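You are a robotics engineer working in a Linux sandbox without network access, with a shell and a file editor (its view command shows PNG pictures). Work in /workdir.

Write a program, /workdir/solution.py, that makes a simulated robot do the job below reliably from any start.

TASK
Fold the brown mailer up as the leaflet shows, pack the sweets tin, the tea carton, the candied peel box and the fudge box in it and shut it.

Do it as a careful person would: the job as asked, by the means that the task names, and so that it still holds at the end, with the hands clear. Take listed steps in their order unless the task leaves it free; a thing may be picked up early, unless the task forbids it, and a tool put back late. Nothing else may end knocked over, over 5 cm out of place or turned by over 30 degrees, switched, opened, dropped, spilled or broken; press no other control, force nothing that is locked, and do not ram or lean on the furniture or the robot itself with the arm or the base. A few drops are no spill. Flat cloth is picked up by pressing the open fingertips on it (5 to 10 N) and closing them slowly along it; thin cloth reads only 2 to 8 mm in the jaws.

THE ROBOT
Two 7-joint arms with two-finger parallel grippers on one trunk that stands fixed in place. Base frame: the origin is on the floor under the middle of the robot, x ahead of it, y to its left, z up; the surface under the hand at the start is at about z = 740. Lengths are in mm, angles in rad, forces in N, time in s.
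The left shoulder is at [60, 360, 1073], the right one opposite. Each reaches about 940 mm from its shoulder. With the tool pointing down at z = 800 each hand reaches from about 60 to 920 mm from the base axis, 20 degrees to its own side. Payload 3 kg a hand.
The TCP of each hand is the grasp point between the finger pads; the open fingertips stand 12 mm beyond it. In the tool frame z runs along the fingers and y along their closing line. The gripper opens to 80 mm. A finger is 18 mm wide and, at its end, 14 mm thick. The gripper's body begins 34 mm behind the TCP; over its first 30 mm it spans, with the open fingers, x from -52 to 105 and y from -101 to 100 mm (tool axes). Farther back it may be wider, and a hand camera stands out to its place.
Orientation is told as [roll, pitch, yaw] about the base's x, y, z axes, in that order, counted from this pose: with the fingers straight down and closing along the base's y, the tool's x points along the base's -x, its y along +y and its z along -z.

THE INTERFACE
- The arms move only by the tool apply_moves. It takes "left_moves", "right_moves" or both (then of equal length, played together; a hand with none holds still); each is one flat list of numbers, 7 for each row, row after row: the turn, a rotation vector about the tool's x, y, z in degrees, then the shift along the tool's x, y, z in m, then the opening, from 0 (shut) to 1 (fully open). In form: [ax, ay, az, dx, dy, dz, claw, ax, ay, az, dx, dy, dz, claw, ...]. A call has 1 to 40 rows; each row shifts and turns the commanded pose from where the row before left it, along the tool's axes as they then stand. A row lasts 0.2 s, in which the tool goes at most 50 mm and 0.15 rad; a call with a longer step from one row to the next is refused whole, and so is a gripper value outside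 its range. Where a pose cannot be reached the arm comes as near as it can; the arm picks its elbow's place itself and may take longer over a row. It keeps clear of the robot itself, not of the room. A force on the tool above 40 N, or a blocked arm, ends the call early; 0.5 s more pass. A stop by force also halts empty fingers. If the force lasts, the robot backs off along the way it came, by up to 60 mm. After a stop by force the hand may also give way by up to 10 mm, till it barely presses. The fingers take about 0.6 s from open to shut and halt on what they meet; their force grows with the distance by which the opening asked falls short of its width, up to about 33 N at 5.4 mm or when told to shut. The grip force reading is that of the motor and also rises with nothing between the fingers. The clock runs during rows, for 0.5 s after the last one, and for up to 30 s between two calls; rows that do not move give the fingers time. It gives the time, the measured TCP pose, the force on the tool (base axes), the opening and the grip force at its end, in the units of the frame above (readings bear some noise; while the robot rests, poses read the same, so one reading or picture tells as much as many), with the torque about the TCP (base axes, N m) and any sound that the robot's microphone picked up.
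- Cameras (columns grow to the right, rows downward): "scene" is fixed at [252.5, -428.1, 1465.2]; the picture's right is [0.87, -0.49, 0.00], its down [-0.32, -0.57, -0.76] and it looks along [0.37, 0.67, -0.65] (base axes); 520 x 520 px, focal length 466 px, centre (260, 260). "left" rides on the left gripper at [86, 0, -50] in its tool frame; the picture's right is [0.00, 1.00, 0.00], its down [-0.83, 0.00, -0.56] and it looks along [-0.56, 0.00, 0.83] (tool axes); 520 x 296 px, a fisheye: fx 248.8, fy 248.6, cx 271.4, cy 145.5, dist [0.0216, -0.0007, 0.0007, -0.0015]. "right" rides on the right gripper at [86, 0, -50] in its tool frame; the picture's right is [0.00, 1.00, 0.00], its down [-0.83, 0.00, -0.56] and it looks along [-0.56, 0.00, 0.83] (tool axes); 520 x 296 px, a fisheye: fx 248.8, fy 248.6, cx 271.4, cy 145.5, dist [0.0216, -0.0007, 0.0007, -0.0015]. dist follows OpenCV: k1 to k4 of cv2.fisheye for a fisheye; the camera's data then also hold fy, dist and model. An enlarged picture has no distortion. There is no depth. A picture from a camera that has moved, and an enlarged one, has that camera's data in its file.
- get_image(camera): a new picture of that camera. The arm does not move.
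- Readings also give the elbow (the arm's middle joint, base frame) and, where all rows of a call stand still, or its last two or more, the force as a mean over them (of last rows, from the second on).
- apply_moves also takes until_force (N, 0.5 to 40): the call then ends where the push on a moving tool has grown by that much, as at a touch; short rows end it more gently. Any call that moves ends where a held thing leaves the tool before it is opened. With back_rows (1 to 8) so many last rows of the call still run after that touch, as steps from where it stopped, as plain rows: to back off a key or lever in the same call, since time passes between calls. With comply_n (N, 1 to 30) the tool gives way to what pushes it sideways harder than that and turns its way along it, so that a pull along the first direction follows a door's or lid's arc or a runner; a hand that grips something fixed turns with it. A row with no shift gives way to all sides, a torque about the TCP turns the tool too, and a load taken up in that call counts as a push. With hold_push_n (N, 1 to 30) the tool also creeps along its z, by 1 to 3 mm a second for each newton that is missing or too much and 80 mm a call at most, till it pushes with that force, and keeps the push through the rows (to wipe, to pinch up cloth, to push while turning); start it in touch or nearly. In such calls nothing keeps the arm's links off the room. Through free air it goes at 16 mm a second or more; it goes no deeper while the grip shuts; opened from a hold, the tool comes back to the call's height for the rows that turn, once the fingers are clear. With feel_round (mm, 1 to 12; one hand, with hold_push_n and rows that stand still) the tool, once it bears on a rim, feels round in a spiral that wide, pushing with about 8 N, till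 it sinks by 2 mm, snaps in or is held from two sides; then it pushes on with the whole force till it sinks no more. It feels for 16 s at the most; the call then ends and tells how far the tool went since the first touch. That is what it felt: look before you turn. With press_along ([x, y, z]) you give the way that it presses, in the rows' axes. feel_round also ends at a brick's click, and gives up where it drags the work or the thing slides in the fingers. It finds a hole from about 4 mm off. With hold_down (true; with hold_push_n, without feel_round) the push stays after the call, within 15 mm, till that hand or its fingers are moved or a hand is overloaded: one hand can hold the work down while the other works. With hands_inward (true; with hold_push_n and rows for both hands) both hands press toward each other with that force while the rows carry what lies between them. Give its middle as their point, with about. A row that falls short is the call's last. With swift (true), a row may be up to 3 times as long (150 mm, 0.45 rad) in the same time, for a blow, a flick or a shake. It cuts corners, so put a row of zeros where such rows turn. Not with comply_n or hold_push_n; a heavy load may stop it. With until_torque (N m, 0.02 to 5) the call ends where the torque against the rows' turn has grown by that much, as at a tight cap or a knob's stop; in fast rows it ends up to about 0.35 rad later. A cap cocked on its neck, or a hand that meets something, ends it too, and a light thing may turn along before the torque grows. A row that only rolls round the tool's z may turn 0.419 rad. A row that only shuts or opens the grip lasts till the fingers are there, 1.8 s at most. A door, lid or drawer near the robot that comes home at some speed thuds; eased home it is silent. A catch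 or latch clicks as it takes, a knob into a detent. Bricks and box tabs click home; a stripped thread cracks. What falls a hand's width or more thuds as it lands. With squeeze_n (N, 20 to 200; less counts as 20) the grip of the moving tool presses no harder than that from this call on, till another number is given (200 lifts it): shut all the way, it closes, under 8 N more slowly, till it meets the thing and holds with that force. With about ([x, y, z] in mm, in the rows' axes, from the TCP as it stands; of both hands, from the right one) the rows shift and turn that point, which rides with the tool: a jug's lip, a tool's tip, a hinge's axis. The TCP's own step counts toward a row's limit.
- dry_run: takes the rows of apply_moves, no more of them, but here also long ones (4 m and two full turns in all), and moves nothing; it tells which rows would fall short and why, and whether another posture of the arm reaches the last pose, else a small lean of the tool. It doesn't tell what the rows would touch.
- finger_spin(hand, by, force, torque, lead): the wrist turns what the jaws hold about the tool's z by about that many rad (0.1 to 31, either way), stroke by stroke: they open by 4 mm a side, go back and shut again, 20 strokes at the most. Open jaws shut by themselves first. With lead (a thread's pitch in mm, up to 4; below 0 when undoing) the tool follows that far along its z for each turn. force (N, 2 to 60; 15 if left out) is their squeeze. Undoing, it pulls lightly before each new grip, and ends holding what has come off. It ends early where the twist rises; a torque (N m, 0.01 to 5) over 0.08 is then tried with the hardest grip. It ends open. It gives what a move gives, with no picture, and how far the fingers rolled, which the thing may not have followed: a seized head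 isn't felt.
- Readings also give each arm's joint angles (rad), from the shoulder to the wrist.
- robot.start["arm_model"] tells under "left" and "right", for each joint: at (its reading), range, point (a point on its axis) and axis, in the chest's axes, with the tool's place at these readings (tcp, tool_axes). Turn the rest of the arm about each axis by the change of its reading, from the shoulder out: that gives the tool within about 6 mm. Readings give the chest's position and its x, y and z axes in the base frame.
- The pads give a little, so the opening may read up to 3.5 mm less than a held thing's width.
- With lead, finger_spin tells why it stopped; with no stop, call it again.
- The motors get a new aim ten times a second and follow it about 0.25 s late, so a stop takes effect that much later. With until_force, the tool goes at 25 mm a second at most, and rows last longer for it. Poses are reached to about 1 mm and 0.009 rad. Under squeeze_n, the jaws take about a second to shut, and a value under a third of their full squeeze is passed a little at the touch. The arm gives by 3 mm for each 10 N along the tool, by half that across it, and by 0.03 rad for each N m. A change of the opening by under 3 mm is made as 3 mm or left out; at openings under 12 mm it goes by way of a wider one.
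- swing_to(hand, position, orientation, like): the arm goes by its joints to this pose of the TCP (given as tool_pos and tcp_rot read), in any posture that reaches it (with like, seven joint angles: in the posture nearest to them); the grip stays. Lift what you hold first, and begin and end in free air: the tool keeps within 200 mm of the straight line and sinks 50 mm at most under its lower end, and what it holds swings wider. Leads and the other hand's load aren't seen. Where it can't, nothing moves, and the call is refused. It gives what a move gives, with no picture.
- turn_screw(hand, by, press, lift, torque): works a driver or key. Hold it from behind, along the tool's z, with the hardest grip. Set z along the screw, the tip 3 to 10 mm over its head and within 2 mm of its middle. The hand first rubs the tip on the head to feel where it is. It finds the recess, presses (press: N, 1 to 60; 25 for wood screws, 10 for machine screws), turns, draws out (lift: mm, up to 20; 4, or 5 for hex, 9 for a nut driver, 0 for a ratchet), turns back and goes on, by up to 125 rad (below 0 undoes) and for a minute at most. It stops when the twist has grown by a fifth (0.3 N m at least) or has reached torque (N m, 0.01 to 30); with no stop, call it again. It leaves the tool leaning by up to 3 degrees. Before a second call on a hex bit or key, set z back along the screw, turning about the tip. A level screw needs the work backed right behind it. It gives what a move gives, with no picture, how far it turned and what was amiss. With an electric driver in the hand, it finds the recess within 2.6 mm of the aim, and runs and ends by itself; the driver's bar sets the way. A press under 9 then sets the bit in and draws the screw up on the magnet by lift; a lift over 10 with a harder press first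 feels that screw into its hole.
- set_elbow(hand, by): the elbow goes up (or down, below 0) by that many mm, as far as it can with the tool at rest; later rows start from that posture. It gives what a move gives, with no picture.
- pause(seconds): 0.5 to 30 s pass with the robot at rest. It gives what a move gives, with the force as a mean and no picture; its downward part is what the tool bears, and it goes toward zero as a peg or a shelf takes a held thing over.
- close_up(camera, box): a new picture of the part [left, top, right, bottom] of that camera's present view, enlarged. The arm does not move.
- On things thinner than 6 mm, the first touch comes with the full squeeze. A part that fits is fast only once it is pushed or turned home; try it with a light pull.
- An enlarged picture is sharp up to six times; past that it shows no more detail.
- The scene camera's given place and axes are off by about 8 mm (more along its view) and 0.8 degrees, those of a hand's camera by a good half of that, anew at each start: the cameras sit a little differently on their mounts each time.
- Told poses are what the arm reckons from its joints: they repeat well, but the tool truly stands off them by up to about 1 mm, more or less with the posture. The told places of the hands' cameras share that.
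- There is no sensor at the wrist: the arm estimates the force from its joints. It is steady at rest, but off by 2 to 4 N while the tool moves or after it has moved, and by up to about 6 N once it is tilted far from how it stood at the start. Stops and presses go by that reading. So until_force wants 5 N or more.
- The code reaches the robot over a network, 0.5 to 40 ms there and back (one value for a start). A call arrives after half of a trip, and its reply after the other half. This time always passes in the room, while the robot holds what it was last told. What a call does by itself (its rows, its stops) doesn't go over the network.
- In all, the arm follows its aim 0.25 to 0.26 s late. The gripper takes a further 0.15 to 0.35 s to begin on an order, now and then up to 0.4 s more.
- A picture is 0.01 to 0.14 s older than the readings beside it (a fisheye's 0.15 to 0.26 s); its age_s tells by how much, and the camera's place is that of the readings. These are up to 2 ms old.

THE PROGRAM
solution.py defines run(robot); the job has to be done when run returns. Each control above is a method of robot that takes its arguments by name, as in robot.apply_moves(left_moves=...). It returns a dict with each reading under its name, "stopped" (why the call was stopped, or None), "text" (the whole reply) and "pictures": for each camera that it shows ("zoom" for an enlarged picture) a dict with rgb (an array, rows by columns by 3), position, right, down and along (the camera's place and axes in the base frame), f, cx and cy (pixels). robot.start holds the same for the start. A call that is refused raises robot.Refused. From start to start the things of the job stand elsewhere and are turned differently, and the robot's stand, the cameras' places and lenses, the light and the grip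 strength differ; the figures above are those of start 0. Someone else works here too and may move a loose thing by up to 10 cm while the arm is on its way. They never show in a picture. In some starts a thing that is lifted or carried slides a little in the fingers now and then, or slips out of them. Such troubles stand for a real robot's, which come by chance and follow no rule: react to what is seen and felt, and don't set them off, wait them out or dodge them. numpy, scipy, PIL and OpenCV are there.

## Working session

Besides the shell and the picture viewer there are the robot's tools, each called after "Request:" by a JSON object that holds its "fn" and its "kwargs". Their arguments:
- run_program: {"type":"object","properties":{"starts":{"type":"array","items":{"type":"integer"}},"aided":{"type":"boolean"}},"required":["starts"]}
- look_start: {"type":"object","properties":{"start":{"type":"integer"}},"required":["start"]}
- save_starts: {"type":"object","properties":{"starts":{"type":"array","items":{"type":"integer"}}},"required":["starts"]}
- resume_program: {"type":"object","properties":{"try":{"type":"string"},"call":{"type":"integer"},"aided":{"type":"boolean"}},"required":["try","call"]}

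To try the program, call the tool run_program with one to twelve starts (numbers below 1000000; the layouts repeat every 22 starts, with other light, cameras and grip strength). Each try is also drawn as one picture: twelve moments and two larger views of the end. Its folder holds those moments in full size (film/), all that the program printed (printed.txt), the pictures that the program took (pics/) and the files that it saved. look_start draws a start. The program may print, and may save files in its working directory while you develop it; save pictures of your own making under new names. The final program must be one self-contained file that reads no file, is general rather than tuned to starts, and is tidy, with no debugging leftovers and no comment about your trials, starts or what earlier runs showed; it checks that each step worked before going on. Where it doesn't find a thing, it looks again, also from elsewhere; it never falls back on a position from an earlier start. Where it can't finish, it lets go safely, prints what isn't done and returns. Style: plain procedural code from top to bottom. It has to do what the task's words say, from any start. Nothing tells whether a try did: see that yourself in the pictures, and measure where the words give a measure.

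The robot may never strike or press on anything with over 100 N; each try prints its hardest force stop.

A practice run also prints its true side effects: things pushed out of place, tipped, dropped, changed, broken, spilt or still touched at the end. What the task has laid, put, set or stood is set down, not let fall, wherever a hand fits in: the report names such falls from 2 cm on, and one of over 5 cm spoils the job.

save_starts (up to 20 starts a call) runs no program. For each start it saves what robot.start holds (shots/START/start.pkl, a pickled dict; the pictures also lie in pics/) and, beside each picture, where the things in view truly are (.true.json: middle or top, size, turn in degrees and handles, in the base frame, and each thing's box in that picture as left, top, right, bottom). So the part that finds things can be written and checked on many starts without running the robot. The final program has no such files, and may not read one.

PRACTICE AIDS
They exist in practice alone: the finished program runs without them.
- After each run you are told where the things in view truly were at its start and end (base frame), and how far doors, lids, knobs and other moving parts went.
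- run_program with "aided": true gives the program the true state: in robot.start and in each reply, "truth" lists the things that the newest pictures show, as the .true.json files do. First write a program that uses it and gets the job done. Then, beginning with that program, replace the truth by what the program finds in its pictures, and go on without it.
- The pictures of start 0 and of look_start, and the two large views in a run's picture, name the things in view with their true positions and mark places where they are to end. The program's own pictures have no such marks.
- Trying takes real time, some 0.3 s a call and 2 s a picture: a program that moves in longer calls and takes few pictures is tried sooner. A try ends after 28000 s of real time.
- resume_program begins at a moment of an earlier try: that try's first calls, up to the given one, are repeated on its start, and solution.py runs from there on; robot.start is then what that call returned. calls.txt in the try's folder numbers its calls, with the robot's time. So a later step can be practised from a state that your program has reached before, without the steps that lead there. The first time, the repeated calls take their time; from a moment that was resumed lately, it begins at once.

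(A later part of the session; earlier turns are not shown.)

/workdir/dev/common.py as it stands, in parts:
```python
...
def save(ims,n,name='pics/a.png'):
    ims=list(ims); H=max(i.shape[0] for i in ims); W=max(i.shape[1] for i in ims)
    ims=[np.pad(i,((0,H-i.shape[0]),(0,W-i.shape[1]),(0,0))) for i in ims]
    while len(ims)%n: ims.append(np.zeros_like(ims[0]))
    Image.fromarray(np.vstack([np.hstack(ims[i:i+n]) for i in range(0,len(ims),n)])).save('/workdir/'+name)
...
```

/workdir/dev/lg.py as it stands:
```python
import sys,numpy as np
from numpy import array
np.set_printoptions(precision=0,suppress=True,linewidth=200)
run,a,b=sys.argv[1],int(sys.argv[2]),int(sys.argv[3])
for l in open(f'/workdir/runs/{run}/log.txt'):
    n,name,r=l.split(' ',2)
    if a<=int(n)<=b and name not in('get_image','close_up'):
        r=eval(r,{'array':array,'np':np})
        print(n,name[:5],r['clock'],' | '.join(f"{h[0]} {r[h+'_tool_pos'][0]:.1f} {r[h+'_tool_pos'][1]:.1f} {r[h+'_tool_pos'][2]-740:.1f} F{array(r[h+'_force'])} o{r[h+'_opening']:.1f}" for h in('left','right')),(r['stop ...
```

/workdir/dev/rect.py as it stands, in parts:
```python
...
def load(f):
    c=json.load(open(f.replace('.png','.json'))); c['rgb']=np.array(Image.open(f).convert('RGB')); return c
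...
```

```bash
cd /workdir && cat src/g_look.py src/h_pack.py; ls runs | tail; cat dev/s_unc.py; cat dev/res.py; cat dev/tail0.py
```

```text
# ---------------------------------------------------------------- looking at the mailer

def lookout(hand):
    """A pose beside the mailer from which the hand's camera sees all of it."""
    side, yaw = SIDE[hand], S.mailer['yaw']
    if S.mailer.get('back wall', 0) < 30:
        middle, height, lean = 40, 220, 6
    else:
        middle, height, lean = (-50, 230, 26) if S.mailer.get(f'{hand} outer wall', 0) > 60 else (-40, 260, 12)
    x, y, _ = carry(place(), (0, middle, 0))
    askew = wrap(yaw + 90 - 0.4 * np.degrees(np.arctan2(y, x)))
    view = flat(x, y, yaw - askew + np.clip(askew, -25, 25))
    return moved(within(view), tips(side * 220, 0, height, side * 90, 0, side * lean, 80))


def look_at_mailer():
    """Draws the hands aside, the one that is farther in last, and takes pictures."""
    order = sorted(HANDS, key=lambda hand: SIDE[hand] * here(hand).T[0, 3], reverse=True)
    return look_with_both({hand: lookout(hand) for hand in order}) + [take('scene', surface(S.mailer))]


def scan(views, state, crease, most):
    """The state with one crease at the angle that the pictures bear out best."""
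    angles = np.append(np.arange(most, -48 if 'ear' in crease else -1, -3), state.get(crease, 0))
    scores = [support(views, {**state, crease: angle}, 4) for angle in angles]
    return {**state, crease: angles[np.argmax(scores + 5 * np.exp(-((angles - angles[-1]) / 15) ** 2))]}


def refine(views, state, creases):
    """Fits the mailer's place, the given creases with the ears that hang on them, and then all that is raised."""
    state = fit(views, state, dict(x=15, y=15, yaw=5), (16, 9, 5))[0]
    for name, (parent, *_) in PANELS.items():
        if name in creases and name not in held_square(state):
            state = scan(views, state, name, creases[name][2])
        elif parent in creases and 'ear' in name and state[parent] > 30:
            state = scan(views, state, name, 30)
    raised = {name: 5 for name, (parent, *_) in PANELS.items() if (state.get(name) or state.get(parent, 0) > 30)
              and not name.endswith(('wall top', 'inner wall')) and name not in held_square(state)}
    return fit(views, state, dict(x=5, y=5, yaw=2, **raised), (7, 4, 2.5, 2))


def locate(views, guesses, creases=()):
    """Finds the mailer in the pictures, near one of the guesses or else where it has been pushed to."""
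    def best(fits):
        return max(fits, key=lambda found: support(views, found[0]))

    found = best(refine(views, guess, creases) for guess in guesses)
    if found[1] < 0.5:
        shifts = product(guesses[:2], range(-100, 101, 50), range(-100, 101, 50), (-16, 0, 16))
        rough = best(fit(views, put(guess, spot(guess) + shift), dict(x=25, y=25, yaw=9), (30, 16, 8))
                     for guess, *shift in shifts)[0]
        found = best([found, refine(views, rough, creases)])
    S.mailer = found[0]
    return found[1]


def confirm():
    """Makes sure that the mailer has not been moved while the arm was on its way. Never twice in a row does it object."""
    known, objected, S.objected = S.mailer, S.objected, False
    wait(0.5)
    locate([take(hand) for hand in HANDS], [known])
    found, S.mailer = S.mailer, known
    if not objected and np.linalg.norm((spot(found) - spot(known)) / (10, 10, 5)) > 1:
        S.objected = True
        raise Trouble('the mailer has been moved')


def inspect(guesses, creases=()):
    """Finds anew where the mailer and the goods lie, and how the creases stand. Gives the views."""
    S.mailer, *S.doubts = guesses
    views, S.doubts = look_at_mailer(), []
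    if locate(views, guesses, creases) < 0.35:
        views += look_round()
        if locate(views, guesses, creases) < 0.25:
            raise Trouble('the mailer is not to be made out')
    if S.mailer.get('back wall', 0) < 60:
        for name in S.goods:
            find_goods(views, name, 110)
        map_uncovered(views)
    return views


# ---------------------------------------------------------------- packing

def grasp(item, yaw, z=0, gap=0):
    """The hand at one of the goods, or so far above. At yaw 0 and 180 it holds it by its width."""
    return moved(within(place(item)) @ frame(rz(90 + yaw), (0, 0, z)), tips(0, 0, 10, 0, 16, 0, gap))


def clearance(path):
    """A cost for a hand that comes close to other things or to the mailer on its path."""
    return brushing(spot(S.mailer), dense(path, 40, 0.3), cKDTree(surface(S.mailer)))


def carrying(item):
    """The easiest way to take one of the goods low over the table to the box: its cost, hand, yaw and path."""
    gap, options = GOODS[item['name']][0][1] + 22, []
    for yaw in (0, 180):
        down, up = [grasp(item, yaw, z, gap) for z in (90, 0)], grasp(item, yaw, 36, gap)
        ways = []
        for (x, y), swerve in product(((-190, -15), (190, -15), (0, -170)), (0, 70, 140)):
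            entry = tips(x, y, 46, 0, 16, 0, gap)
            middle = between(up, entry, 2)[0]
            way = [up, shifted(middle, *swerve * unit((middle.T[:3, 3] - (0, 60, 0)) * (1, 1, 0))), entry]
            length = sum(np.linalg.norm((a.T - b.T)[:3, 3]) for a, b in zip(way, way[1:]))
            inside = min(seen_from(S.table, carry(place(), pose.T[:3, 3]))[0] for pose in way)
            ways.append((clearance(down + way) + length / 400 + np.interp(inside, (-25, 25), (2.5, 0)), way))
        cost, way = min(ways, key=lambda option: option[0])
        onward = [over_slot(side, 85, gap) for side in (1, -1)]
        options += [(cost + ease(hand, down + way + onward, None, False) + 3 * S.mishaps.count((item['name'], hand)),
                     hand, yaw, way) for hand in HANDS]
    return min(options, key=lambda option: option[0])


def on_top(item, lean):
    """Shut fingertips on the top of one of the goods, in a frame under its middle."""
    return tips(0, 0, GOODS[item['name']][0][2] + 9 * abs(cs(lean)[1]), 0, lean)


def drawing_path(item, yaw, lean, target):
    start, end = (moved(within(flat(state['x'], state['y'], yaw)), on_top(item, lean)) for state in (item, target))
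    return [backed(start, 90), backed(start, 3), shifted(start, z=-2.2), shifted(end, z=-2.2), backed(end, 90)]


def drawing(item):
    """The easiest way to draw one of the goods to where it can be taken: its cost, hand, yaw, lean and target."""
    card, turns = cKDTree(surface(S.mailer)), np.array([(item['x'], item['y'], yaw) for yaw in range(0, 360, 15)])
    presses = []
    for hand, lean in product(HANDS, (12, 30, -12, -28, -44)):
        path = [on_top(item, lean), backed(on_top(item, lean), 90)]
        costs = brushing(turns, path, card) + stretching(turns, hand, path) + abs(lean) / 60
        costs += 3 * S.mishaps.count((item['name'], hand))
        presses += [(cost, hand, yaw, lean) for cost, yaw in zip(costs, turns[:, 2])]
    presses = sorted((cost + ease(hand, drawing_path(item, yaw, lean, item), None, False), hand, yaw, lean)
                     for cost, hand, yaw, lean in sorted(presses)[:30])
    spots = spot(item) + np.mgrid[-300:301:20, -300:301:20, :1].reshape(3, -1).T
    ways = spot(item) + np.linspace(0.2, 1, 5)[:, None] * (spots - spot(item))[:, None]
    corners = at_spots(ways, SLABS[item['name']].points[::4])
    room = np.minimum(np.minimum(room_gap(corners), card.query(corners)[0]), seen_from(S.table, corners)[..., 0])
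    later = np.linalg.norm(spots - spot(item), axis=1) / 200 + (np.maximum(0, 15 - room.min(-1)) ** 2).sum(1) / 100
    later += np.min([brushing(spots, path, card) + np.min([stretching(spots, hand, path) for hand in HANDS], 0)
                     for path in ([tips(0, 0, 10, yaw, 16, 0, 68)] for yaw in (90, -90))], 0)
    best = (np.inf,)
    for first, hand, yaw, lean in presses[:3]:
        turned, path = ways * (1, 1, 0) + (0, 0, yaw), [on_top(item, lean)]
        rough = later + (brushing(turned, path, card) + stretching(turned, hand, path)).max(1)
        for _ in range(5):
            i = np.argmin(rough)
            if rough[i] < best[0] - 1:
                target = put(item, spots[i])
                cost = rough[i] + ease(hand, drawing_path(item, yaw, lean, target), None, False) + carrying(target)[0]
                best = min(best, (cost, hand, yaw, lean, target), key=lambda option: option[0])
            rough[np.linalg.norm(spots - spots[i], axis=1) < 60] = np.inf
    return best


def without(name, plan):
    """Plans for one of the goods, with only the others as things to keep clear of."""
    item = S.goods.pop(name)
    map_goods()
    result = plan(item)
    S.goods[name] = item
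    map_goods()
    return result


def make_way(hand, path):
    """Takes the other hand to its lookout or, if it would be in this one's way there, back near its shoulder."""
    other, swept = OTHER[hand], [arm_now(hand)[0]]
    for _, joints in ranked_postures(hand, path, None, False)[:1]:
        for pose in dense(path):
            (joints,), shape, _ = follow(hand, joints[None], place() @ pose.T)
            swept.append(whole_arm(hand, shape, pose.gap)[0][0])
    tree = cKDTree(np.vstack(swept[1:] or swept))

    def hindrance(pose):
        for cost, joints in ranked_postures(other, [pose], None, False)[:1]:
            middles, radii = whole_arm(other, forward(other, joints[None]), pose.gap)
            return cost + (max(0, (100 + radii - tree.query(middles)[0]).max()) / 12) ** 2
        return np.inf

    parked = [moved(within(flat(*S.arms[other].point[0, :2], yaw)), tips(0, 320, 320, gap=80))
              for yaw in (-90, -125, -55)]
    poses = [lookout(other), *parked]
    costs = [hindrance(pose) + brushing(spot(S.mailer), [pose]) + 3 * (i > 0) for i, pose in enumerate(poses)]
    for i in np.argsort(costs):
        if look_from(other, poses[i]):
            return


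def sight(hand, name, path):
    """Looks at one of the goods from where a path begins. Gives it as it lies now, if that is near where it was."""
    before = S.goods[name]
    make_way(hand, path)
    stage(hand, path)
    wait(0.5)
    if not find_goods([take(hand)], name, 130, 0.4):
        del S.goods[name]
        raise Trouble('it is not where it was')
    item = S.goods[name]
    item['yaw'] = before['yaw'] + wrap(item['yaw'] - before['yaw'], 180)
    if np.linalg.norm((spot(item) - spot(before)) / (20, 20, 12)) > 1:
        raise Trouble('it does not lie as it did')
    return item


def pick_up(hand, down, size):
    if move({hand: [opened(down[0], down[0].gap), backed(down[1], 25)]}, 25, touch=9) or move({hand: down[1:]}, 5, 0.05, 9):
        raise Trouble('a finger has met something')
    if abs(grip(hand) + 1.5 - size) > 4:
        raise Trouble('the fingers have missed it')
    S.holding, S.source = hand, opened(shifted(down[1], z=36), 0)


def set_down(hand, path):
    """Lowers what the hand holds along a path until it rests, lets go and rises."""
    move({hand: path}, 2, touch=6)
    grip(hand, min(80, S.reply[f'{hand}_opening'] + 6.5))
    S.holding = None
    move({hand: [backed(here(hand), 85)]}, 25)


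def draw_nearer(name, hand, yaw, lean, target):
    """Draws one of the goods over the table with a light press on its top."""
    item = sight(hand, name, drawing_path(S.goods[name], yaw, lean, target))
    hover, near, start, end, clear = drawing_path(item, yaw, lean, target)
    if move({hand: [hover, backed(near, 22)]}, 25, touch=9) or move({hand: [near]}, 4, touch=9):
        raise Trouble('a finger has met something')
    move({hand: [start]}, 0.7)
    S.goods[name] = target
    move({hand: [end]}, 10)
    move({hand: [clear]}, 25)


def held_offset(hand, name, view):
    """How far along its length what the hand holds sits off the middle of the fingers."""
    level = measured(hand) @ np.linalg.inv(tips(0, 0, 10, 0, 16).T)
    state = dict(name=name, x=level[0, 3], y=level[1, 3], z=level[2, 3] - TABLE, yaw=heading(level) + 90)
    found, share = fit([view], state, dict(x=10, y=10, z=2), (25, 14, 8, 4, 2))
    return (place(found)[:3, 3] - level[:3, 3]) @ level[:3, 1] if share > 0.4 else 0


def put_in(name, hand, yaw, way):
    """Takes one of the goods to the box and sets it down in the half that is less full."""
    width = GOODS[name][0][1]
    side = min(S.piles, key=S.piles.get)
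    down = [grasp(S.goods[name], yaw, z, width + 22) for z in (90, 0)]
    item = sight(hand, name, down + way + [over_slot(side, 85, width)])
    pick_up(hand, [grasp(item, yaw, z, width + 22) for z in (90, 0)], width)
    move({hand: [grasp(item, yaw, 36), *(opened(pose, 0) for pose in way[1:])]}, 35)
    entry = way[-1].T[:3, 3] * (1, 1, 0)
    for _ in range(3):
        wait(0.5)
        views, known = [take(camera) for camera in HANDS], S.mailer
        if locate(views, [known]) < 0.35:
            S.mailer = known
        offset = held_offset(hand, name, views[HANDS.index(hand)])
        if abs(S.reply[f'{hand}_opening'] + 1.5 - width) > 4 or abs(offset) > 22:
            raise Trouble('it has slipped in the fingers')
        high, near, low = (shifted(over_slot(side, z), y=-offset) for z in (85, S.piles[side] + 13, S.piles[side] + 1))
        outside = tips(*entry[:2] * 0.8, 92, 0, 16)
        move({hand: [outside, high]}, 35)
        if not move({hand: [near]}, 5, touch=7) or here(hand).T[2, 3] < 66:
            set_down(hand, [low])
            S.piles[side] += 20
            S.packed.append(name)
            del S.goods[name]
            return move({hand: [opened(outside, S.gap[hand])]}, 35)
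        move({hand: [high, outside, opened(way[-1], 0)]}, 30)
    raise Trouble('it does not go into the box')


def in_box(name, views):
    """Tells whether the pictures show the colour of one of the goods inside the box."""
    inside = table_grid(place(), (-64, 65), (-36, 45), 4, 30)
    return max(from_above([view], [likeness(view, name) > 0.6], inside)[0].mean() for view in views) > 0.06


def look_for(name):
    """Looks for one of the goods on the table, from more places until it is found, and at last in the box."""
    views = look_at_mailer()
    locate(views, [S.mailer])
    for x, y in ((-330, 0), (330, 0), (-330, 230), (330, 230), (0, -150)):
        hand = 'right' if x > 0 else 'left'
        look_from(hand, tips(x, y - 130, 300, 0, -15, gap=80))
        wait(0.5)
        views.append(take(hand))
        if find_goods(views, name):
            return
    if in_box(name, views[:3]):
        S.piles[min(S.piles, key=S.piles.get)] += 20
        S.packed.append(name)


def pack_one(left):
    """Packs the one of these goods that is easiest to take, or first brings one nearer."""
    plans = {name: without(name, carrying) for name in left}
    action = put_in
    if min(plan[0] for plan in plans.values()) > 4:
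        nearer = {name: without(name, drawing) for name in left}
        if min(plan[0] for plan in nearer.values()) + 1 < min(plan[0] for plan in plans.values()):
            plans, action = nearer, draw_nearer
    name = min(left, key=lambda name: plans[name][0])
    try:
        action(name, *plans[name][1:])
    except Trouble as trouble:
        print(f'While packing the {name}: {trouble}.')
        S.mishaps.append((name, plans[name][1]))
        if S.holding:
            S.goods.pop(name, None)
        if isinstance(trouble, Slip):
            S.holding = None
        back_off()


def pack():
    for _ in range(20):
        left = [name for name in GOODS if name not in S.packed]
        lost = [name for name in left if name not in S.goods]
        if not left:
            return inspect([S.mailer])
        if lost:
            look_for(lost[0])
        else:
            pack_one(left)
    raise Trouble('not all of the goods are packed')
109_start36
109_start37
110_start39
110_start40
110_start41
110_start50
111_start51
111_start56
111_start57
111_start60

def main(robot):
    begin(robot)
    try:
        uncover(survey()); print('uncovered', S.robot.n)
        bring_to_edge()
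    except Trouble as t: print(t)

def restore(robot, run, call):
    number, state = pickle.loads(pickle.load(open(f'/workdir/runs/{run}/shots.pkl', 'rb'))['states'][call])
    begin0 = dict(working='left', holding=None, packed=[], piles={1: 3, -1: 3}, clicks=0, mishaps=[], objected=False, doubts=[])
    vars(S).update(begin0); vars(S).update(state); S.robot = robot; robot.n = call; wait(0.5)
    return number
def ab(name): return ''.join(w[0] for w in name.split())
def st(tag='', cams=CAMERAS, only=None):
    S.robot.fresh = {}
    for c in cams: S.robot.get_image(camera=c)
    T = S.robot.fresh; s = f"[{tag} {S.robot.n}]"
    for h in HANDS:
        M = within(measured(h)); p = M[:3, 3] + 12 * M[:3, 2]
        if p[2] < 235: s += f" {h[0]}{p.round().astype(int)} F{np.round(place()[:3,:3].T @ S.reply[h+'_force']).astype(int)} o{S.reply[h+'_opening']:.1f} |"
    for k, v in T.items():
        c = k[13:].replace('lid wing', 'wing').replace('tuck flap', 'tuck')
        if 'now' in v and c in PANELS and abs(v['now']) > 1.5 and (not only or any(o in c for o in only)): s += f" {ab(c)}={v['now']:.0f}"
    if 'brown mailer' in T:
        t = T['brown mailer']; d = seen_from(place(), t['centre']); s += f" M({d[0]:.1f},{d[1]:.1f},{wrap(t['yaw'] - S.mailer['yaw']):.1f})" + (f" tilt {t['tilt']}" if t['tilt'] else '')
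    print(' '.join(s.split()), S.reply.get('heard') or '')
def play_each(strokes, show=None, **k):
    ways = legs(strokes)
    for i, stroke in enumerate(strokes):
        try:
            if not stroke.step: stage(*ways[i], True)
            elif stroke.till_click and S.clicks > 1: continue
            else: perform(stroke)
        except Trouble as t:
            st(f'{i} trouble', **k); raise
        if show is None or i in show: st(i, **k)
def from_truth():
    S.robot.fresh = {}
    for c in CAMERAS: S.robot.get_image(camera=c)
    T = S.robot.fresh; t = T['brown mailer']
    S.mailer = dict(S.mailer, x=t['centre'][0], y=t['centre'][1], yaw=t['yaw'])
    for k, v in T.items():
        c = k[13:].replace('lid wing', 'wing').replace('tuck flap', 'tuck')
        if 'now' in v and c in PANELS: S.mailer[c] = v['now']
    S.aim = {h: measured(h) for h in HANDS}; S.gap = {h: S.reply[h + '_opening'] for h in HANDS}


# ---- development only
import pickle, time, traceback
np.set_printoptions(precision=1, suppress=True, linewidth=200)
class Spy:
    def __init__(s, robot):
        s.r = robot; s.start = robot.start; s.Refused = robot.Refused; s.truth = {}; s.fresh = {}; s.n = 0; s.shots = []; s.states = {}; s.note(robot.start)
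    def note(s, r):
        for t in r.get('truth', []): s.truth[t['name']] = t
    def __getattr__(s, name):
        def call(**kw):
            s.n += 1
            try: r = getattr(s.r, name)(**kw)
            except s.Refused as e: s.n -= 1; print('REFUSED', name, str(e)[:120]); raise
            s.note(r)
            if r.get('stopped') and 'as was asked' not in r['stopped']: print('   STOP', s.n, name, r['stopped'][:90])
            for k in r:
                if 'leant' in k and name not in ('get_image', 'close_up'): print('   LEANT', s.n, k)
            if name in ('get_image', 'close_up'):
                for t in r.get('truth') or []: s.fresh[t['name']] = t
                s.shots.append(dict(n=s.n, camera=kw['camera'], picture=list(r['pictures'].values())[0], truth=r.get('truth'), reply={k: v for k, v in S.reply.items() if k not in ('pictures', 'text', 'truth')}, gap=dict(S.gap), mailer=dict(getattr(S, 'mailer', {})), tag=getattr(S, 'tag', ''), mounts=dict(S.mounts), goods=dict(getattr(S, 'goods', {}))))
            else: s.fresh = {}
            open('log.txt', 'a').write(f'{s.n} {name} ' + repr({k: v for k, v in r.items() if k not in ('pictures', 'truth', 'text')}) + '\n')
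            return r
        return call
def short(st):
    return f"({st['x']:.1f},{st['y']:.1f},{st['yaw']:.1f}) " + ' '.join(f"{''.join(w[0] for w in k.split())}={v:.0f}" for k, v in st.items() if k in PANELS and abs(v) > 2.5)
def off_truth():
    T = S.robot.fresh
    if 'brown mailer' not in T: return ''
    t = T['brown mailer']; d = seen_from(flat(*t['centre'][:2], t['yaw']), place()[:3, 3])
    out = f" | off {d[0]:.1f},{d[1]:.1f},{wrap(S.mailer['yaw'] - t['yaw']):.1f}" + (f" tilt {t['tilt']}" if t['tilt'] else '')
    for k, v in T.items():
        c = k[13:].replace('lid wing', 'wing').replace('tuck flap', 'tuck')
        if 'now' in v and c in PANELS and abs(v['now'] - S.mailer.get(c, 0)) > 7: out += f" {''.join(w[0] for w in c.split())}!{v['now']:.0f}"
    return out
_move, _locate, _fold, _run, _survey = move, locate, fold, run, survey
def move(paths, step=40, spin=0.14, touch=None):
    r = _move(paths, step, spin, touch)
    for h in paths:
        f = np.linalg.norm(S.reply[f'{h}_force'])
        if f > 27: print(f'   force {h} {f:.0f} at call {S.robot.n}')
    return r
def locate(views, guesses, creases=()):
    q = _locate(views, guesses, creases)
    full = f"[{S.robot.n} t={S.reply['clock']:.0f}] q{q:.2f} {short(S.mailer)} c{S.clicks} {off_truth()}"
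    open('looks.txt', 'a').write(f'{len(views)} ' + full + '\n')
    if len(views) > 2: print(f"[{S.robot.n}] q{q:.2f}", *(f'{S.mailer[c]:.0f}' for c in creases), spot(S.mailer).round() if not creases else '', f'c{S.clicks}' if S.clicks else '', off_truth())
    return q
def survey():
    V = _survey(); print(f"[{S.robot.n}] survey", short(S.mailer), off_truth(), {k[:3]: tuple(spot(v).round().astype(int).tolist()) for k, v in S.goods.items()}); return V
def fold(number):
    S.tag = STEPS[number].name; print(f'--{number}@{S.robot.n}', end=' ')
    S.robot.states[S.robot.n] = pickle.dumps((number, {k: v for k, v in vars(S).items() if k not in ('robot', 'reply', 'source')}))
    _fold(number)
def run(robot):
    spy = Spy(robot); t0 = time.time()
    try: globals().get('main', _run)(spy)
    except Exception: print([l.strip() for l in traceback.format_exc().splitlines() if '^' not in l and '~' not in l][-5:])
    pickle.dump(dict(start=robot.start, shots=spy.shots, truth=spy.truth, states=spy.states), open('shots.pkl', 'wb'))
    print('real', round(time.time() - t0), 'cpu', round(time.process_time()), 'clock', S.reply['clock'])
_look_from = look_from
def look_from(hand, pose):
    r = _look_from(hand, pose)
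    if not r: print(f'(nolook {hand[0]} {S.robot.n})', end=' ')
    return r
```

```bash
cd /workdir && head -c 1500 runs/111_start57/printed.txt; echo; python3 - <<'E'
import pickle
for r in ['111_start57','111_start60','110_start41','109_start38' ]:
    try: D=pickle.load(open(f'runs/{r}/shots.pkl','rb'))
    except Exception as e: print(r,e); continue
    print(r)
    for t in D['start'].get('truth',[]):
        if 'napkin' in t['name'] or t['name']=='brown mailer': print('start',{k:v for k,v in t.items() if k not in('box',)})
    last=None
    for s in D['shots']:
        for t in s['truth'] or []:
            if 'napkin' in t['name']:
                c=tuple(round(v) for v in t.get('centre',t.get('top')))
                if c!=last: print(s['n'],s['camera'],s['tag'],c,t.get('size'),t.get('yaw'))
                last=c
E
ls runs | grep -E "start(13|35|57|16|38|60|19|41)$"
```

```text
[13] survey (443.5,170.0,-153.2)   | off -0.0,1.1,-0.2 {'swe': (319, 515, 114), 'tea': (558, 520, 146), 'can': (561, 401, 126), 'fud': (404, 420, 99)}
[35] q0.77 [ 451.  155. -147.]   | off 0.6,0.7,0.4
[57] q0.79 [ 450.  157. -147.]   | off 1.8,0.5,-0.2
--0@57 [78] q0.73 [ 373.  166. -129.]   | off 1.5,0.2,-0.5
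[99] q0.67 [311. 185. -91.]   | off 2.0,-0.7,-0.5
[126] q0.73 86    | off 2.1,-0.3,-0.1
--1@126 [148] q0.71 17    | off 1.6,-2.5,-0.1 tilt 17
--2@148 [172] q0.79 78    | off 2.7,-0.0,-0.3
--3@172 [190] q0.63 [ 512.  145. -105.]   | off 2.8,0.1,-0.5
[218] q0.75 75 81    | off 2.4,0.6,0.2
--4@218 [244] q0.73 74 83    | off 2.8,0.7,-0.4
--5@244 [281] q0.73 90  c2  | off 1.7,0.3,-0.3
--6@281 [299] q0.64 [474. 167. -81.]   | off 2.8,-0.2,-0.3
[330] q0.74 90  c2  | off 2.6,0.6,-0.4
--7@330 While packing the fudge box: it does not lie as it did.
While packing the candied peel box: it does not lie as it did.
   STOP 374 apply_moves stopped in row 6 (left hand): the held thing left the tool; the commanded pose is now the 
While packing the fudge box: stopped in row 6 (left hand): the held thing left the tool.
[384] q0.72 [471. 166. -81.] c2  | off 3.2,0.6,-0.4
REFUSED swing_to it found no way there; nothing moved
REFUSED swing_to it found no way there; nothing moved
[475] q0.71 [471. 167. -81.] c2  | off 2.2,0.5,-0.2
--8@475 [492] q0.68 [471. 106. -81.]   | off 2.1,0.1,-0.4
[517] q0.69 100    | off 2.5,0.5,-0.4
--9@517 [542] q0.69 93    | off 2.0,0.5,0.0
--10@542 [560] q0.73 44
111_start57
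start {'name': 'brown mailer', 'centre': [443.0, 171.0, 741.0], 'size': [186.0, 118.0, 3.0], 'yaw': -153.0, 'tilt': 0, 'foot_top_z': [740.0, 743.0]}
11 left  (569, -157, 758) None None
111_start60
start {'name': 'brown mailer', 'centre': [589.0, -349.0, 741.0], 'size': [186.0, 118.0, 3.0], 'yaw': -165.0, 'tilt': 0, 'foot_top_z': [740.0, 743.0]}
11 left  (505, -658, 757) None None
33 left  (495, -697, 757) None None
110_start41
start {'name': 'brown mailer', 'centre': [514.0, 139.0, 741.0], 'size': [186.0, 118.0, 3.0], 'yaw': -127.0, 'tilt': 0, 'foot_top_z': [740.0, 743.0]}
109_start38 [Errno 2] No such file or directory: 'runs/109_start38/shots.pkl'
047_start19
072_start13
072_start16
073_start13
088_start13
088_start16
089_start13
089_start16
089_start19
090_start13
090_start16
090_start19
091_start13
092_start13
092_start16
095_start16
096_start16
097_start16
098_start16
099_start16
102_start38
110_start41
111_start57
111_start60
```

```bash
cd /workdir && python3 dev/pv.py 111_start57 1 60; cat dev/pv.py
```

```text
import sys,pickle,numpy as np
from PIL import Image, ImageDraw
run=sys.argv[1]; a,b=map(int,sys.argv[2:4]); d=pickle.load(open(f'/workdir/runs/{run}/shots.pkl','rb'))
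sh=[s for s in d['shots'] if a<=s['n']<=b][:12]
W=Image.new('RGB',(1560,330*((len(sh)+2)//3)))
for i,s in enumerate(sh):
    im=Image.fromarray(s['picture']['rgb']); im.thumbnail((520,330)); ImageDraw.Draw(im).text((4,4),f"{s['n']} {s['camera']}",fill=(255,0,0)); W.paste(im,((i%3)*520,(i//3)*330))
W.save('/workdir/pics/a.png')
```

View /workdir/pics/a.png

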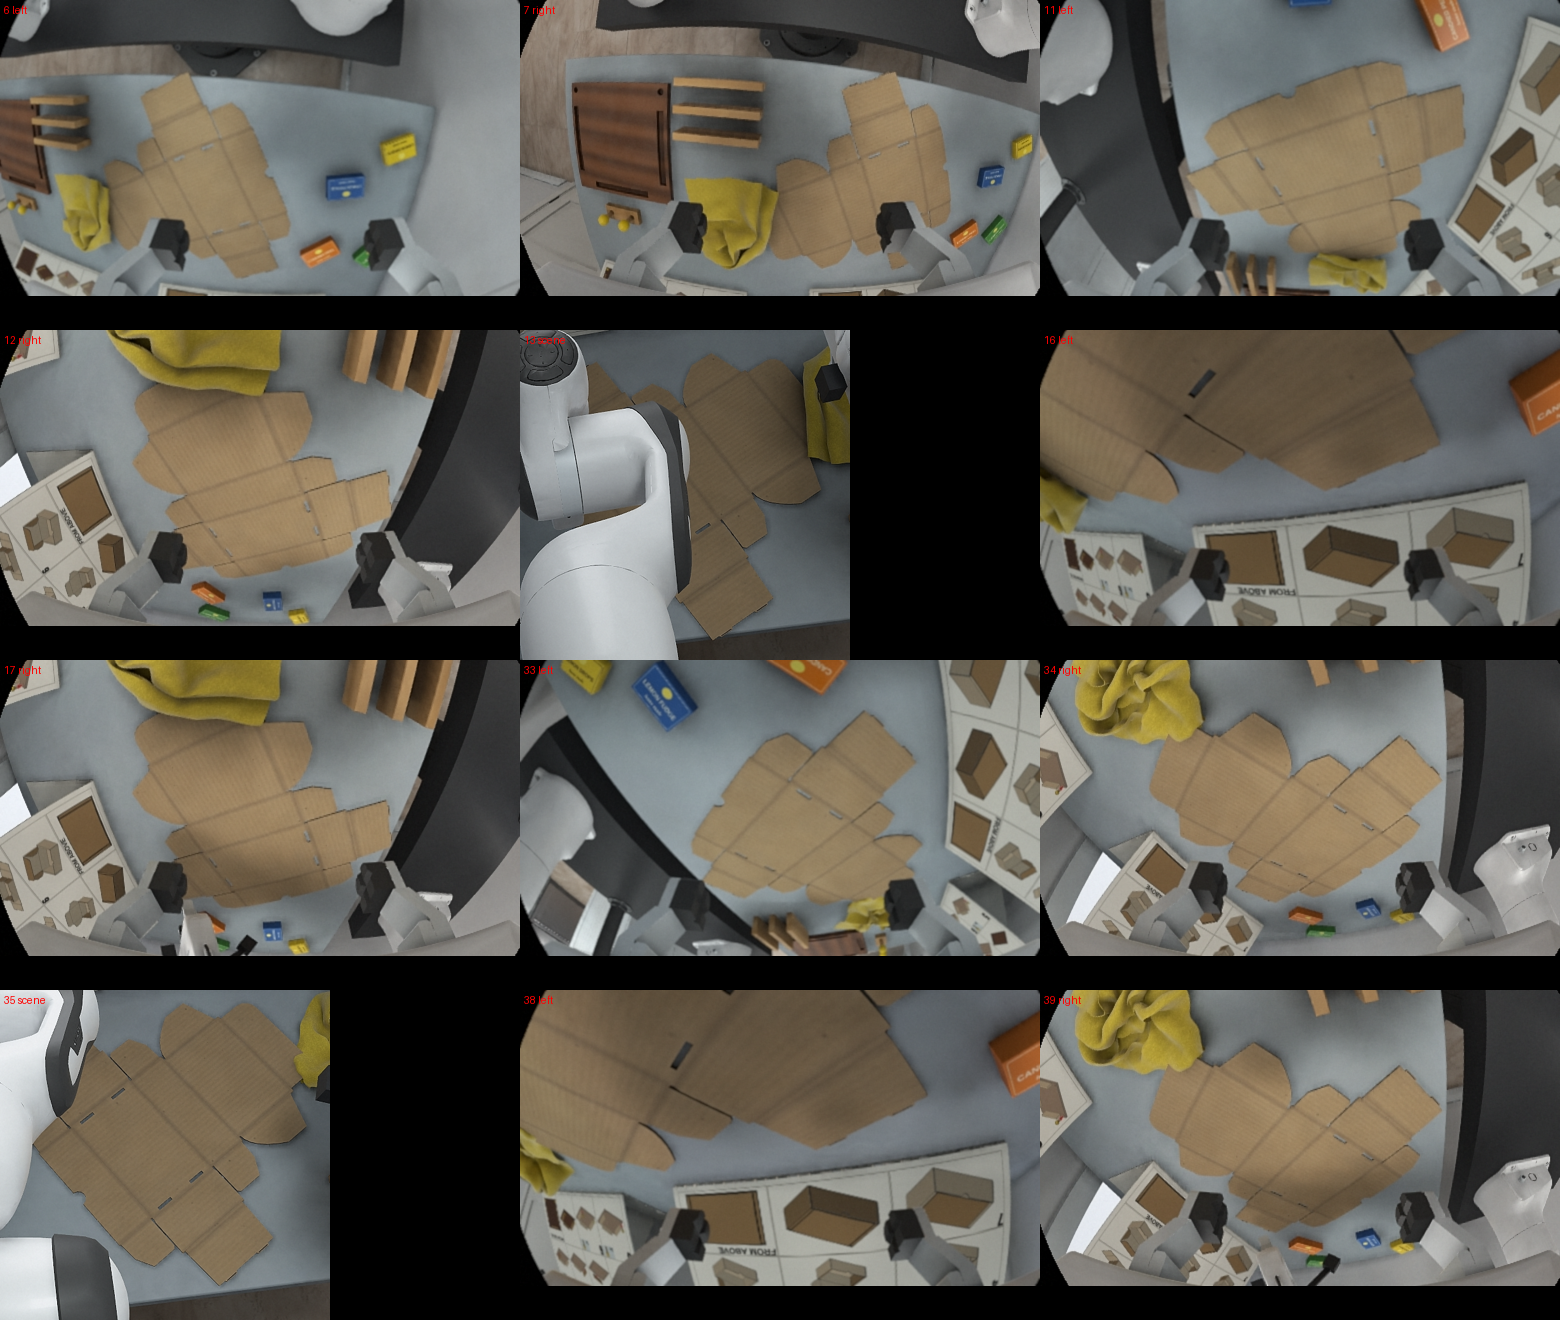

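```bash
cd /workdir && python3 dev/lg.py 111_start57 14 57; ls -lt dev | head -40; for r in 088_start13 089_start13 090_start13 091_start13 092_start13 095_start16 099_start16; do echo == $r; head -c 600 runs/$r/printed.txt; ls runs/$r; done
```

```text
14 swing 20.9 l 573.0 238.3 97.4 F[3. 0. 0.] o79.9 | r 457.8 -69.2 242.1 F[ 2.  1. -1.] o79.9  
15 pause 21.9 l 572.9 238.7 97.4 F[3. 0. 1.] o79.9 | r 457.8 -69.1 242.2 F[ 2.  1. -1.] o79.9  
18 apply 23.2 l 572.7 238.7 22.6 F[ 3. -0. -0.] o79.9 | r 457.7 -69.1 242.3 F[ 1.  2. -1.] o79.9  
19 apply 24.5 l 572.6 238.6 17.1 F[ 1. -2. 13.] o79.9 | r 457.5 -69.3 242.3 F[1. 1. 0.] o79.9  
20 swing 29.2 l 572.6 238.6 17.1 F[ 1. -2. 14.] o79.9 | r 534.3 -127.4 95.0 F[-0.  1.  0.] o79.9  
21 apply 30.5 l 572.6 238.6 17.1 F[ 1. -2. 14.] o79.9 | r 534.2 -127.5 95.2 F[-0.  1.  0.] o69.8  
22 apply 31.8 l 572.6 238.6 17.1 F[ 2. -2. 13.] o79.9 | r 534.3 -127.8 20.3 F[2. 0. 2.] o69.8  
23 apply 33.1 l 572.6 238.6 17.1 F[ 1. -2. 14.] o79.9 | r 535.1 -126.9 14.3 F[ 0. -1.  8.] o69.8  
24 apply 37.1 l 572.8 239.0 17.1 F[ 2. -1. 13.] o79.9 | r 535.9 -128.0 14.8 F[ 1. -4.  9.] o2.9  
25 apply 39.0 l 572.8 239.1 17.1 F[ 2. -1. 13.] o79.9 | r 534.3 -127.7 22.8 F[-0. -0. -0.] o2.9  
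26 apply 43.0 l 573.3 238.4 17.2 F[ 2. -3. 14.] o79.9 | r 562.2 -193.7 23.4 F[ 0. -0.  2.] o69.8  
27 apply 44.1 l 573.2 238.4 17.2 F[ 3. -3. 13.] o79.9 | r 561.7 -193.7 102.9 F[ 0. -1. -1.] o69.8  
28 apply 45.2 l 572.1 238.5 96.9 F[ 1. -2. -1.] o79.9 | r 562.5 -193.8 102.7 F[-0. -1.  0.] o69.8  
29 swing 48.1 l 531.5 344.3 232.2 F[-1. -1.  0.] o79.9 | r 562.3 -193.6 102.8 F[2. 1. 0.] o69.8  
30 swing 51.9 l 531.9 343.9 231.9 F[-1. -1. -1.] o79.9 | r 391.4 -75.5 231.9 F[-1.  1. -0.] o69.8  
31 apply 53.1 l 531.9 343.9 231.9 F[-0. -1. -1.] o79.9 | r 391.3 -75.5 232.0 F[-1.  1. -0.] o79.6  
32 pause 54.1 l 531.9 343.9 231.9 F[-0. -1. -1.] o79.9 | r 391.4 -75.5 231.9 F[-0.  1. -0.] o79.6  
36 swing 58.8 l 571.3 238.3 96.9 F[ 1. -2. -1.] o79.9 | r 391.2 -75.6 231.9 F[2. 0. 1.] o79.6  
37 pause 59.8 l 571.4 238.7 96.8 F[ 2. -1. -1.] o79.9 | r 391.3 -75.4 231.9 F[2. 0. 1.] o79.6  
40 apply 61.1 l 571.5 238.8 21.7 F[ 2.  1. -0.] o79.9 | r 391.3 -75.5 232.0 F[ 1.  0. -1.] o79.6  
41 apply 62.4 l 571.8 239.3 17.3 F[ 0.  0. 12.] o79.9 | r 391.1 -75.6 232.0 F[ 1. -0. -2.] o79.6  
42 swing 66.1 l 571.8 239.3 17.3 F[ 0.  1. 12.] o79.9 | r 565.9 -130.4 95.2 F[2. 1. 1.] o79.6  
43 apply 67.5 l 571.8 239.3 17.3 F[ 0.  0. 12.] o79.9 | r 565.7 -130.7 95.3 F[2. 1. 1.] o69.8  
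44 apply 68.6 l 571.8 239.3 17.3 F[ 0.  0. 12.] o79.9 | r 565.6 -130.7 20.2 F[0. 0. 0.] o69.8  
45 apply 69.9 l 571.8 239.3 17.3 F[ 1.  1. 12.] o79.9 | r 566.8 -130.4 15.1 F[-2. -4.  9.] o69.5  
46 apply 79.8 l 572.0 239.8 17.3 F[ 1.  1. 13.] o79.9 | r 567.0 -130.0 13.7 F[ 2. -0.  9.] o2.2  
47 apply 81.8 l 572.0 239.8 17.3 F[ 0.  1. 13.] o79.9 | r 565.8 -130.4 22.9 F[ 2.  2. -2.] o2.2  
48 apply 85.3 l 572.0 239.5 17.3 F[ 0.  0. 13.] o79.9 | r 601.1 -179.1 23.2 F[1. 1. 1.] o69.8  
49 apply 86.4 l 572.0 239.5 17.3 F[ 0.  0. 13.] o79.9 | r 600.7 -178.8 103.2 F[0. 0. 0.] o69.8  
50 apply 87.5 l 570.8 239.3 97.0 F[ 1.  0. -1.] o79.9 | r 601.2 -178.3 102.7 F[ 2.  0. -1.] o69.8  
51 swing 90.4 l 545.5 331.0 232.3 F[-0. -3. -1.] o79.9 | r 601.2 -178.3 102.7 F[ 0.  1. -1.] o69.8  
52 swing 94.0 l 545.6 330.5 232.2 F[ 0. -0. -1.] o79.9 | r 400.2 -87.5 232.1 F[2. 0. 1.] o69.8  
53 apply 95.1 l 545.8 330.6 232.1 F[ 1. -0. -1.] o79.9 | r 400.5 -87.3 232.1 F[ 2. -0.  1.] o79.9  
54 pause 96.1 l 545.8 330.6 232.1 F[ 1. -0. -1.] o79.9 | r 400.5 -87.3 232.1 F[ 2. -0.  1.] o79.9  
total 480
-rw-r--r-- 1 agent agent   887 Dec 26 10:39 r2.py
-rw-r--r-- 1 agent agent  1298 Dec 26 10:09 r1.py
-rw-r--r-- 1 agent agent   749 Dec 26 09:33 s_lid.py
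-rw-r--r-- 1 agent agent  1032 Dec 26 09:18 p13.py
-rw-r--r-- 1 agent agent   923 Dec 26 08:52 q7.py
-rw-r--r-- 1 agent agent  1351 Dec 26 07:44 q6.py
-rw-r--r-- 1 agent agent  2100 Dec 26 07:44 common.py
-rw-r--r-- 1 agent agent  2222 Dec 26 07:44 res.py
-rw-r--r-- 1 agent agent  1095 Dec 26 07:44 q5.py
-rw-r--r-- 1 agent agent   496 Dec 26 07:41 pv.py
-rw-r--r-- 1 agent agent  4114 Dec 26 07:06 tail0.py
-rw-r--r-- 1 agent agent   135 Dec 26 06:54 s_ear.py
-rw-r--r-- 1 agent agent   631 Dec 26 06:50 q4.py
-rw-r--r-- 1 agent agent   535 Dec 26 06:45 q3.py
-rw-r--r-- 1 agent agent  1021 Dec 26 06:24 q2.py
-rw-r--r-- 1 agent agent  1116 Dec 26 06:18 s_probe.py
-rw-r--r-- 1 agent agent   986 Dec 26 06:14 p12.py
-rw-r--r-- 1 agent agent  1002 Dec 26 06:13 p11.py
-rw-r--r-- 1 agent agent  1086 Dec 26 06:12 p10.py
-rw-r--r-- 1 agent agent   390 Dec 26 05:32 p7.py
-rw-r--r-- 1 agent agent   935 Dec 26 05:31 p9.py
-rw-r--r-- 1 agent agent   549 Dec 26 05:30 v12.py
-rw-r--r-- 1 agent agent   964 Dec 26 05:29 w3.py
-rw-r--r-- 1 agent agent  1715 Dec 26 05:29 w5.py
-rw-r--r-- 1 agent agent  4232 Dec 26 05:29 fake.py
-rw-r--r-- 1 agent agent  2542 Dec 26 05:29 p2.py
-rw-r--r-- 1 agent agent  1604 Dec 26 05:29 sv.py
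-rw-r--r-- 1 agent agent   862 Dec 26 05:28 w4.py
-rw-r--r-- 1 agent agent   783 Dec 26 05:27 w2.py
-rw-r--r-- 1 agent agent   366 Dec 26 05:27 w1.py
-rw-r--r-- 1 agent agent  1604 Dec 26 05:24 p8.py
-rw-r--r-- 1 agent agent   797 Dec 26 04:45 v1.py
-rw-r--r-- 1 agent agent   159 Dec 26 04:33 s_unc.py
-rw-r--r-- 1 agent agent  1287 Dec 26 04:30 p6.py
-rw-r--r-- 1 agent agent  1686 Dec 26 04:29 p5.py
-rw-r--r-- 1 agent agent   286 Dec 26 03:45 ed.py
-rw-r--r-- 1 agent agent  2011 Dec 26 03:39 s3.py
-rw-r--r-- 1 agent agent   670 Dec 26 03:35 q1.py
-rw-r--r-- 1 agent agent   861 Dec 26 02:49 p4.py
== 088_start13
[11] survey (441.8,171.4,-153.1)   | off 0.9,-0.9,-0.1 {'swe': (317, 515, 114), 'tea': (554, 519, 147), 'can': (558, 401, 127), 'fud': (401, 420, 99)}
--0@11 [32] q0.67 [ 365.  158. -123.]   | off 0.2,-0.8,-0.3
[53] q0.62 [313. 187. -90.]   | off 0.6,-0.3,-0.2
[80] q0.70 86    | off 0.4,-0.3,0.1
--1@80 [96] q0.70 [314. 227. -82.]   | off 0.3,-0.6,-0.1
[118] q0.68 18    | off 1.3,-2.5,-0.1 tilt 18
--2@118    STOP 137 swing_to stopped (left hand): the arm was blocked; the commanded pose is now the measured one
While going to look: stopped (left hand): the arm was blocked.
[141] q0.74 78    | offcalls.txt
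film
film.png
log.txt
looks.txt
pics
printed.txt
shots.pkl
solution.py
== 089_start13
Traceback (most recent call last):
  File "solution.py", line 2029, in run
    try: globals().get('main', _run)(spy)
         ~~~~~~~~~~~~~~~~~~~~~~~~~~~^^^^^
  File "solution.py", line 2037, in main
    uncover(survey()); print('uncovered', S.robot.n)
            ~~~~~~^^
  File "solution.py", line 2022, in survey
    V = _survey(); print(f"[{S.robot.n}] survey", short(S.mailer), off_truth(), {k[:3]: tuple(spot(v).round().astype(int).tolist()) for k, v in S.goods.items()}); return V
  File "solution.py", line 910, in survey
    views += look_round()
             ~~~~~~~~~~^^
  File "solution.film
film.png
pics
printed.txt
shots.pkl
solution.py
== 090_start13
[11] survey (441.8,171.3,-153.1)   | off 0.9,-0.8,-0.1 {'swe': (317, 515, 114), 'tea': (554, 519, 147), 'can': (558, 401, 127), 'fud': (401, 420, 99)}
[27] q0.72 [ 450.  155. -150.]   | off 1.1,-1.1,0.5
uncovered 27
[48] q0.72 [ 391.  194. -126.]   | off 1.0,-1.1,0.4
[69] q0.66 [312. 187. -91.]   | off 0.4,-1.0,0.2
real 262 cpu 12 clock 105.0
calls.txt
film
film.png
log.txt
looks.txt
pics
printed.txt
shots.pkl
solution.py
== 091_start13
[11] survey (441.8,171.3,-153.1)   | off 0.9,-0.8,-0.1 {'swe': (317, 515, 114), 'tea': (554, 519, 147), 'can': (558, 401, 127), 'fud': (401, 420, 99)}
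[33] q0.70 [ 442.  171. -153.]   | off 0.9,-0.5,0.2
--0@33 [54] q0.67 [ 360.  161. -130.]   | off 0.6,-0.8,0.3
[76] q0.67 [ 351.  161. -125.]   | off -0.2,-1.3,0.2
[99] q0.65 [ 332.  167. -116.]   | off 0.2,-1.5,0.2
[120] q0.63 [311. 186. -91.]   | off 1.0,-0.6,0.4
While going to look: the right hand has no clear way to its next place.
[147] q0.72 86    | off 1.3,-0.4,-0.3
--1@147 [163] q0.72 [314. 226. -82.]   | off 0.1,-0.9,-0.4
[185] q0.70 19calls.txt
film
film.png
log.txt
looks.txt
pics
printed.txt
shots.pkl
solution.py
== 092_start13
[11] survey (441.9,171.1,-153.1)   | off 1.0,-0.6,-0.1 {'swe': (317, 514, 114), 'tea': (554, 519, 147), 'can': (558, 401, 127), 'fud': (401, 420, 99)}
[33] q0.75 [ 450.  161. -148.]   | off 0.7,-1.2,-0.2
--0@33 [54] q0.73 [ 379.  169. -129.]   | off 0.5,-1.6,-0.0
[75] q0.66 [310. 174. -90.]   | off 0.7,-1.7,0.6
While going to look: the right hand has no clear way to its next place.
[102] q0.77 87    | off 1.1,-1.5,-0.1
--1@102 [124] q0.73 19    | off 0.9,-4.4,-0.2 tilt 18
--2@124 [147] q0.76 79    | off 0.5,0.1,0.0
--3@147 [163] q0.75 [ 468.  156. -113.]   | off 0.6,-0.4,0.0
[189] q0.75 78 84 calls.txt
film
film.png
log.txt
looks.txt
pics
printed.txt
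shots.pkl
solution.py
== 095_start16
[4 169] l[-110 -111 29] F[2 0 2] o0.0 | r[200 0 3] F[ 0 -4 14] o80.0 | lfe=-14 fw=85 M(0.0,0.0,0.0) 
[5 172] l[-123 -101 29] F[-1 0 2] o0.0 | r[200 0 3] F[ 0 -3 14] o80.0 | lfe=-14 fw=85 M(0.0,0.0,0.0) 
[6 175] l[-132 -87 29] F[0 0 2] o0.0 | r[200 0 3] F[ 0 -3 14] o80.0 | lfe=-14 fw=85 M(0.0,0.0,0.0) 
[7 178] l[-136 -75 29] F[ 1 -1 0] o3.9 | r[200 0 3] F[ 0 -3 14] o80.0 | fw=89 M(-0.5,0.9,0.0) 
[8 181] l[-135 -72 27] F[ 1 -2 0] o23.8 | r[200 1 3] F[ 0 -3 15] o80.0 | lfe=17 fw=90 M(-0.1,2.2,-1.0) 
[9 184] l[-131 -71 25] F[-2 -1 0] o43.6 | r[200 1 3] F[-1 -2 15] o80.0 | lfe=29 fw=94 M(-0.6,3.1,-calls.txt
film
film.png
log.txt
looks.txt
pics
printed.txt
shots.pkl
solution.py
== 099_start16
--3@158 [186] q0.75 73 79    | off -0.6,0.1,0.7
--4@186 [203] q0.65 [ 612. -308.  -79.]   | off 1.0,1.1,0.4
[230] q0.70 79 89    | off 0.7,1.2,0.3
--5@230 [247] q0.68 [ 559. -267.  -53.]   | off 1.3,2.2,-0.3
[283] q0.59 90  c2  | off -0.5,2.9,0.3
--6@283 [319] q0.54 90  c2  | off 0.5,1.6,0.1
real 602 cpu 29 clock 531.6
calls.txt
film
film.png
log.txt
looks.txt
pics
printed.txt
shots.pkl
solution.py
```

```bash
cd /workdir && python3 - <<'E'
import pickle,glob
for r in sorted(glob.glob('runs/*_start13')+glob.glob('runs/*_start16')+glob.glob('runs/*_start19')+glob.glob('runs/*_start38')+glob.glob('runs/*_start41')+glob.glob('runs/*_start60')):
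    try: D=pickle.load(open(f'{r}/shots.pkl','rb'))
    except Exception as e: continue
    out=[];last=None
    for s in [dict(n=0,truth=D['start'].get('truth'))]+D['shots']:
        for t in s['truth'] or []:
            if 'napkin' in t['name']:
                c=tuple(round(v) for v in t.get('centre',t.get('top')))
                if c!=last: out.append((s['n'],c))
                last=c
    print(r,out[:8])
E
python3 - <<'E'
import json,glob
for f in sorted(glob.glob('/workdir/shots/13/pics/*.true.json'))[:3]:
    for t in json.load(open(f)) if isinstance(json.load(open(f)),list) else json.load(open(f)).get('things',[]):
        if 'napkin' in t['name']: print(f,t)
E
ls shots
```

```text
runs/072_start13 [(9, (569, -157, 758))]
runs/072_start16 [(9, (505, -658, 757))]
runs/073_start13 [(9, (569, -157, 758))]
runs/088_start13 [(9, (569, -157, 758)), (248, (534, 77, 755))]
runs/088_start16 [(9, (505, -658, 757))]
runs/089_start13 []
runs/089_start16 []
runs/089_start19 []
runs/090_start13 [(9, (569, -157, 758))]
runs/090_start16 [(9, (505, -658, 757)), (25, (501, -675, 755)), (41, (500, -679, 755))]
runs/090_start19 [(15, (722, -158, 757)), (31, (724, -168, 755))]
runs/091_start13 [(9, (569, -157, 758)), (315, (594, 31, 749))]
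runs/092_start13 [(9, (569, -157, 758)), (417, (589, -165, 754))]
runs/092_start16 [(9, (505, -658, 757)), (31, (495, -703, 756))]
runs/095_start16 []
runs/096_start16 []
runs/097_start16 []
runs/098_start16 []
runs/099_start16 []
runs/102_start38 [(11, (505, -658, 757)), (33, (497, -699, 756))]
runs/110_start41 []
runs/111_start60 [(11, (505, -658, 757)), (33, (495, -697, 757))]
0
1
10
11
12
13
14
15
16
17
18
19
2
3
4
5
6
7
8
9
```

```bash
cd /workdir && python3 - <<'E'
import pickle,glob
from PIL import Image, ImageDraw
runs=['088_start13','090_start13','091_start13','092_start13','111_start57','111_start60','102_start38','110_start41']
W=Image.new('RGB',(1560,296*8))
for j,r in enumerate(runs):
    D=pickle.load(open(f'runs/{r}/shots.pkl','rb'))
    sh=[s for s in D['shots'] if s['camera']=='scene']
    idx=[i for i,s in enumerate(D['shots']) if s['camera']=='scene'][:3]
    for k,i in enumerate(idx):
        s=D['shots'][i-1]
        im=Image.fromarray(s['picture']['rgb']); ImageDraw.Draw(im).text((4,4),f"{r} {s['n']} {s['camera']}",fill=(255,0,0)); W.paste(im,(k*520,j*296))
W.resize((1170,222*8)).save('pics/a.png')
E
```

```text
(no output)
```

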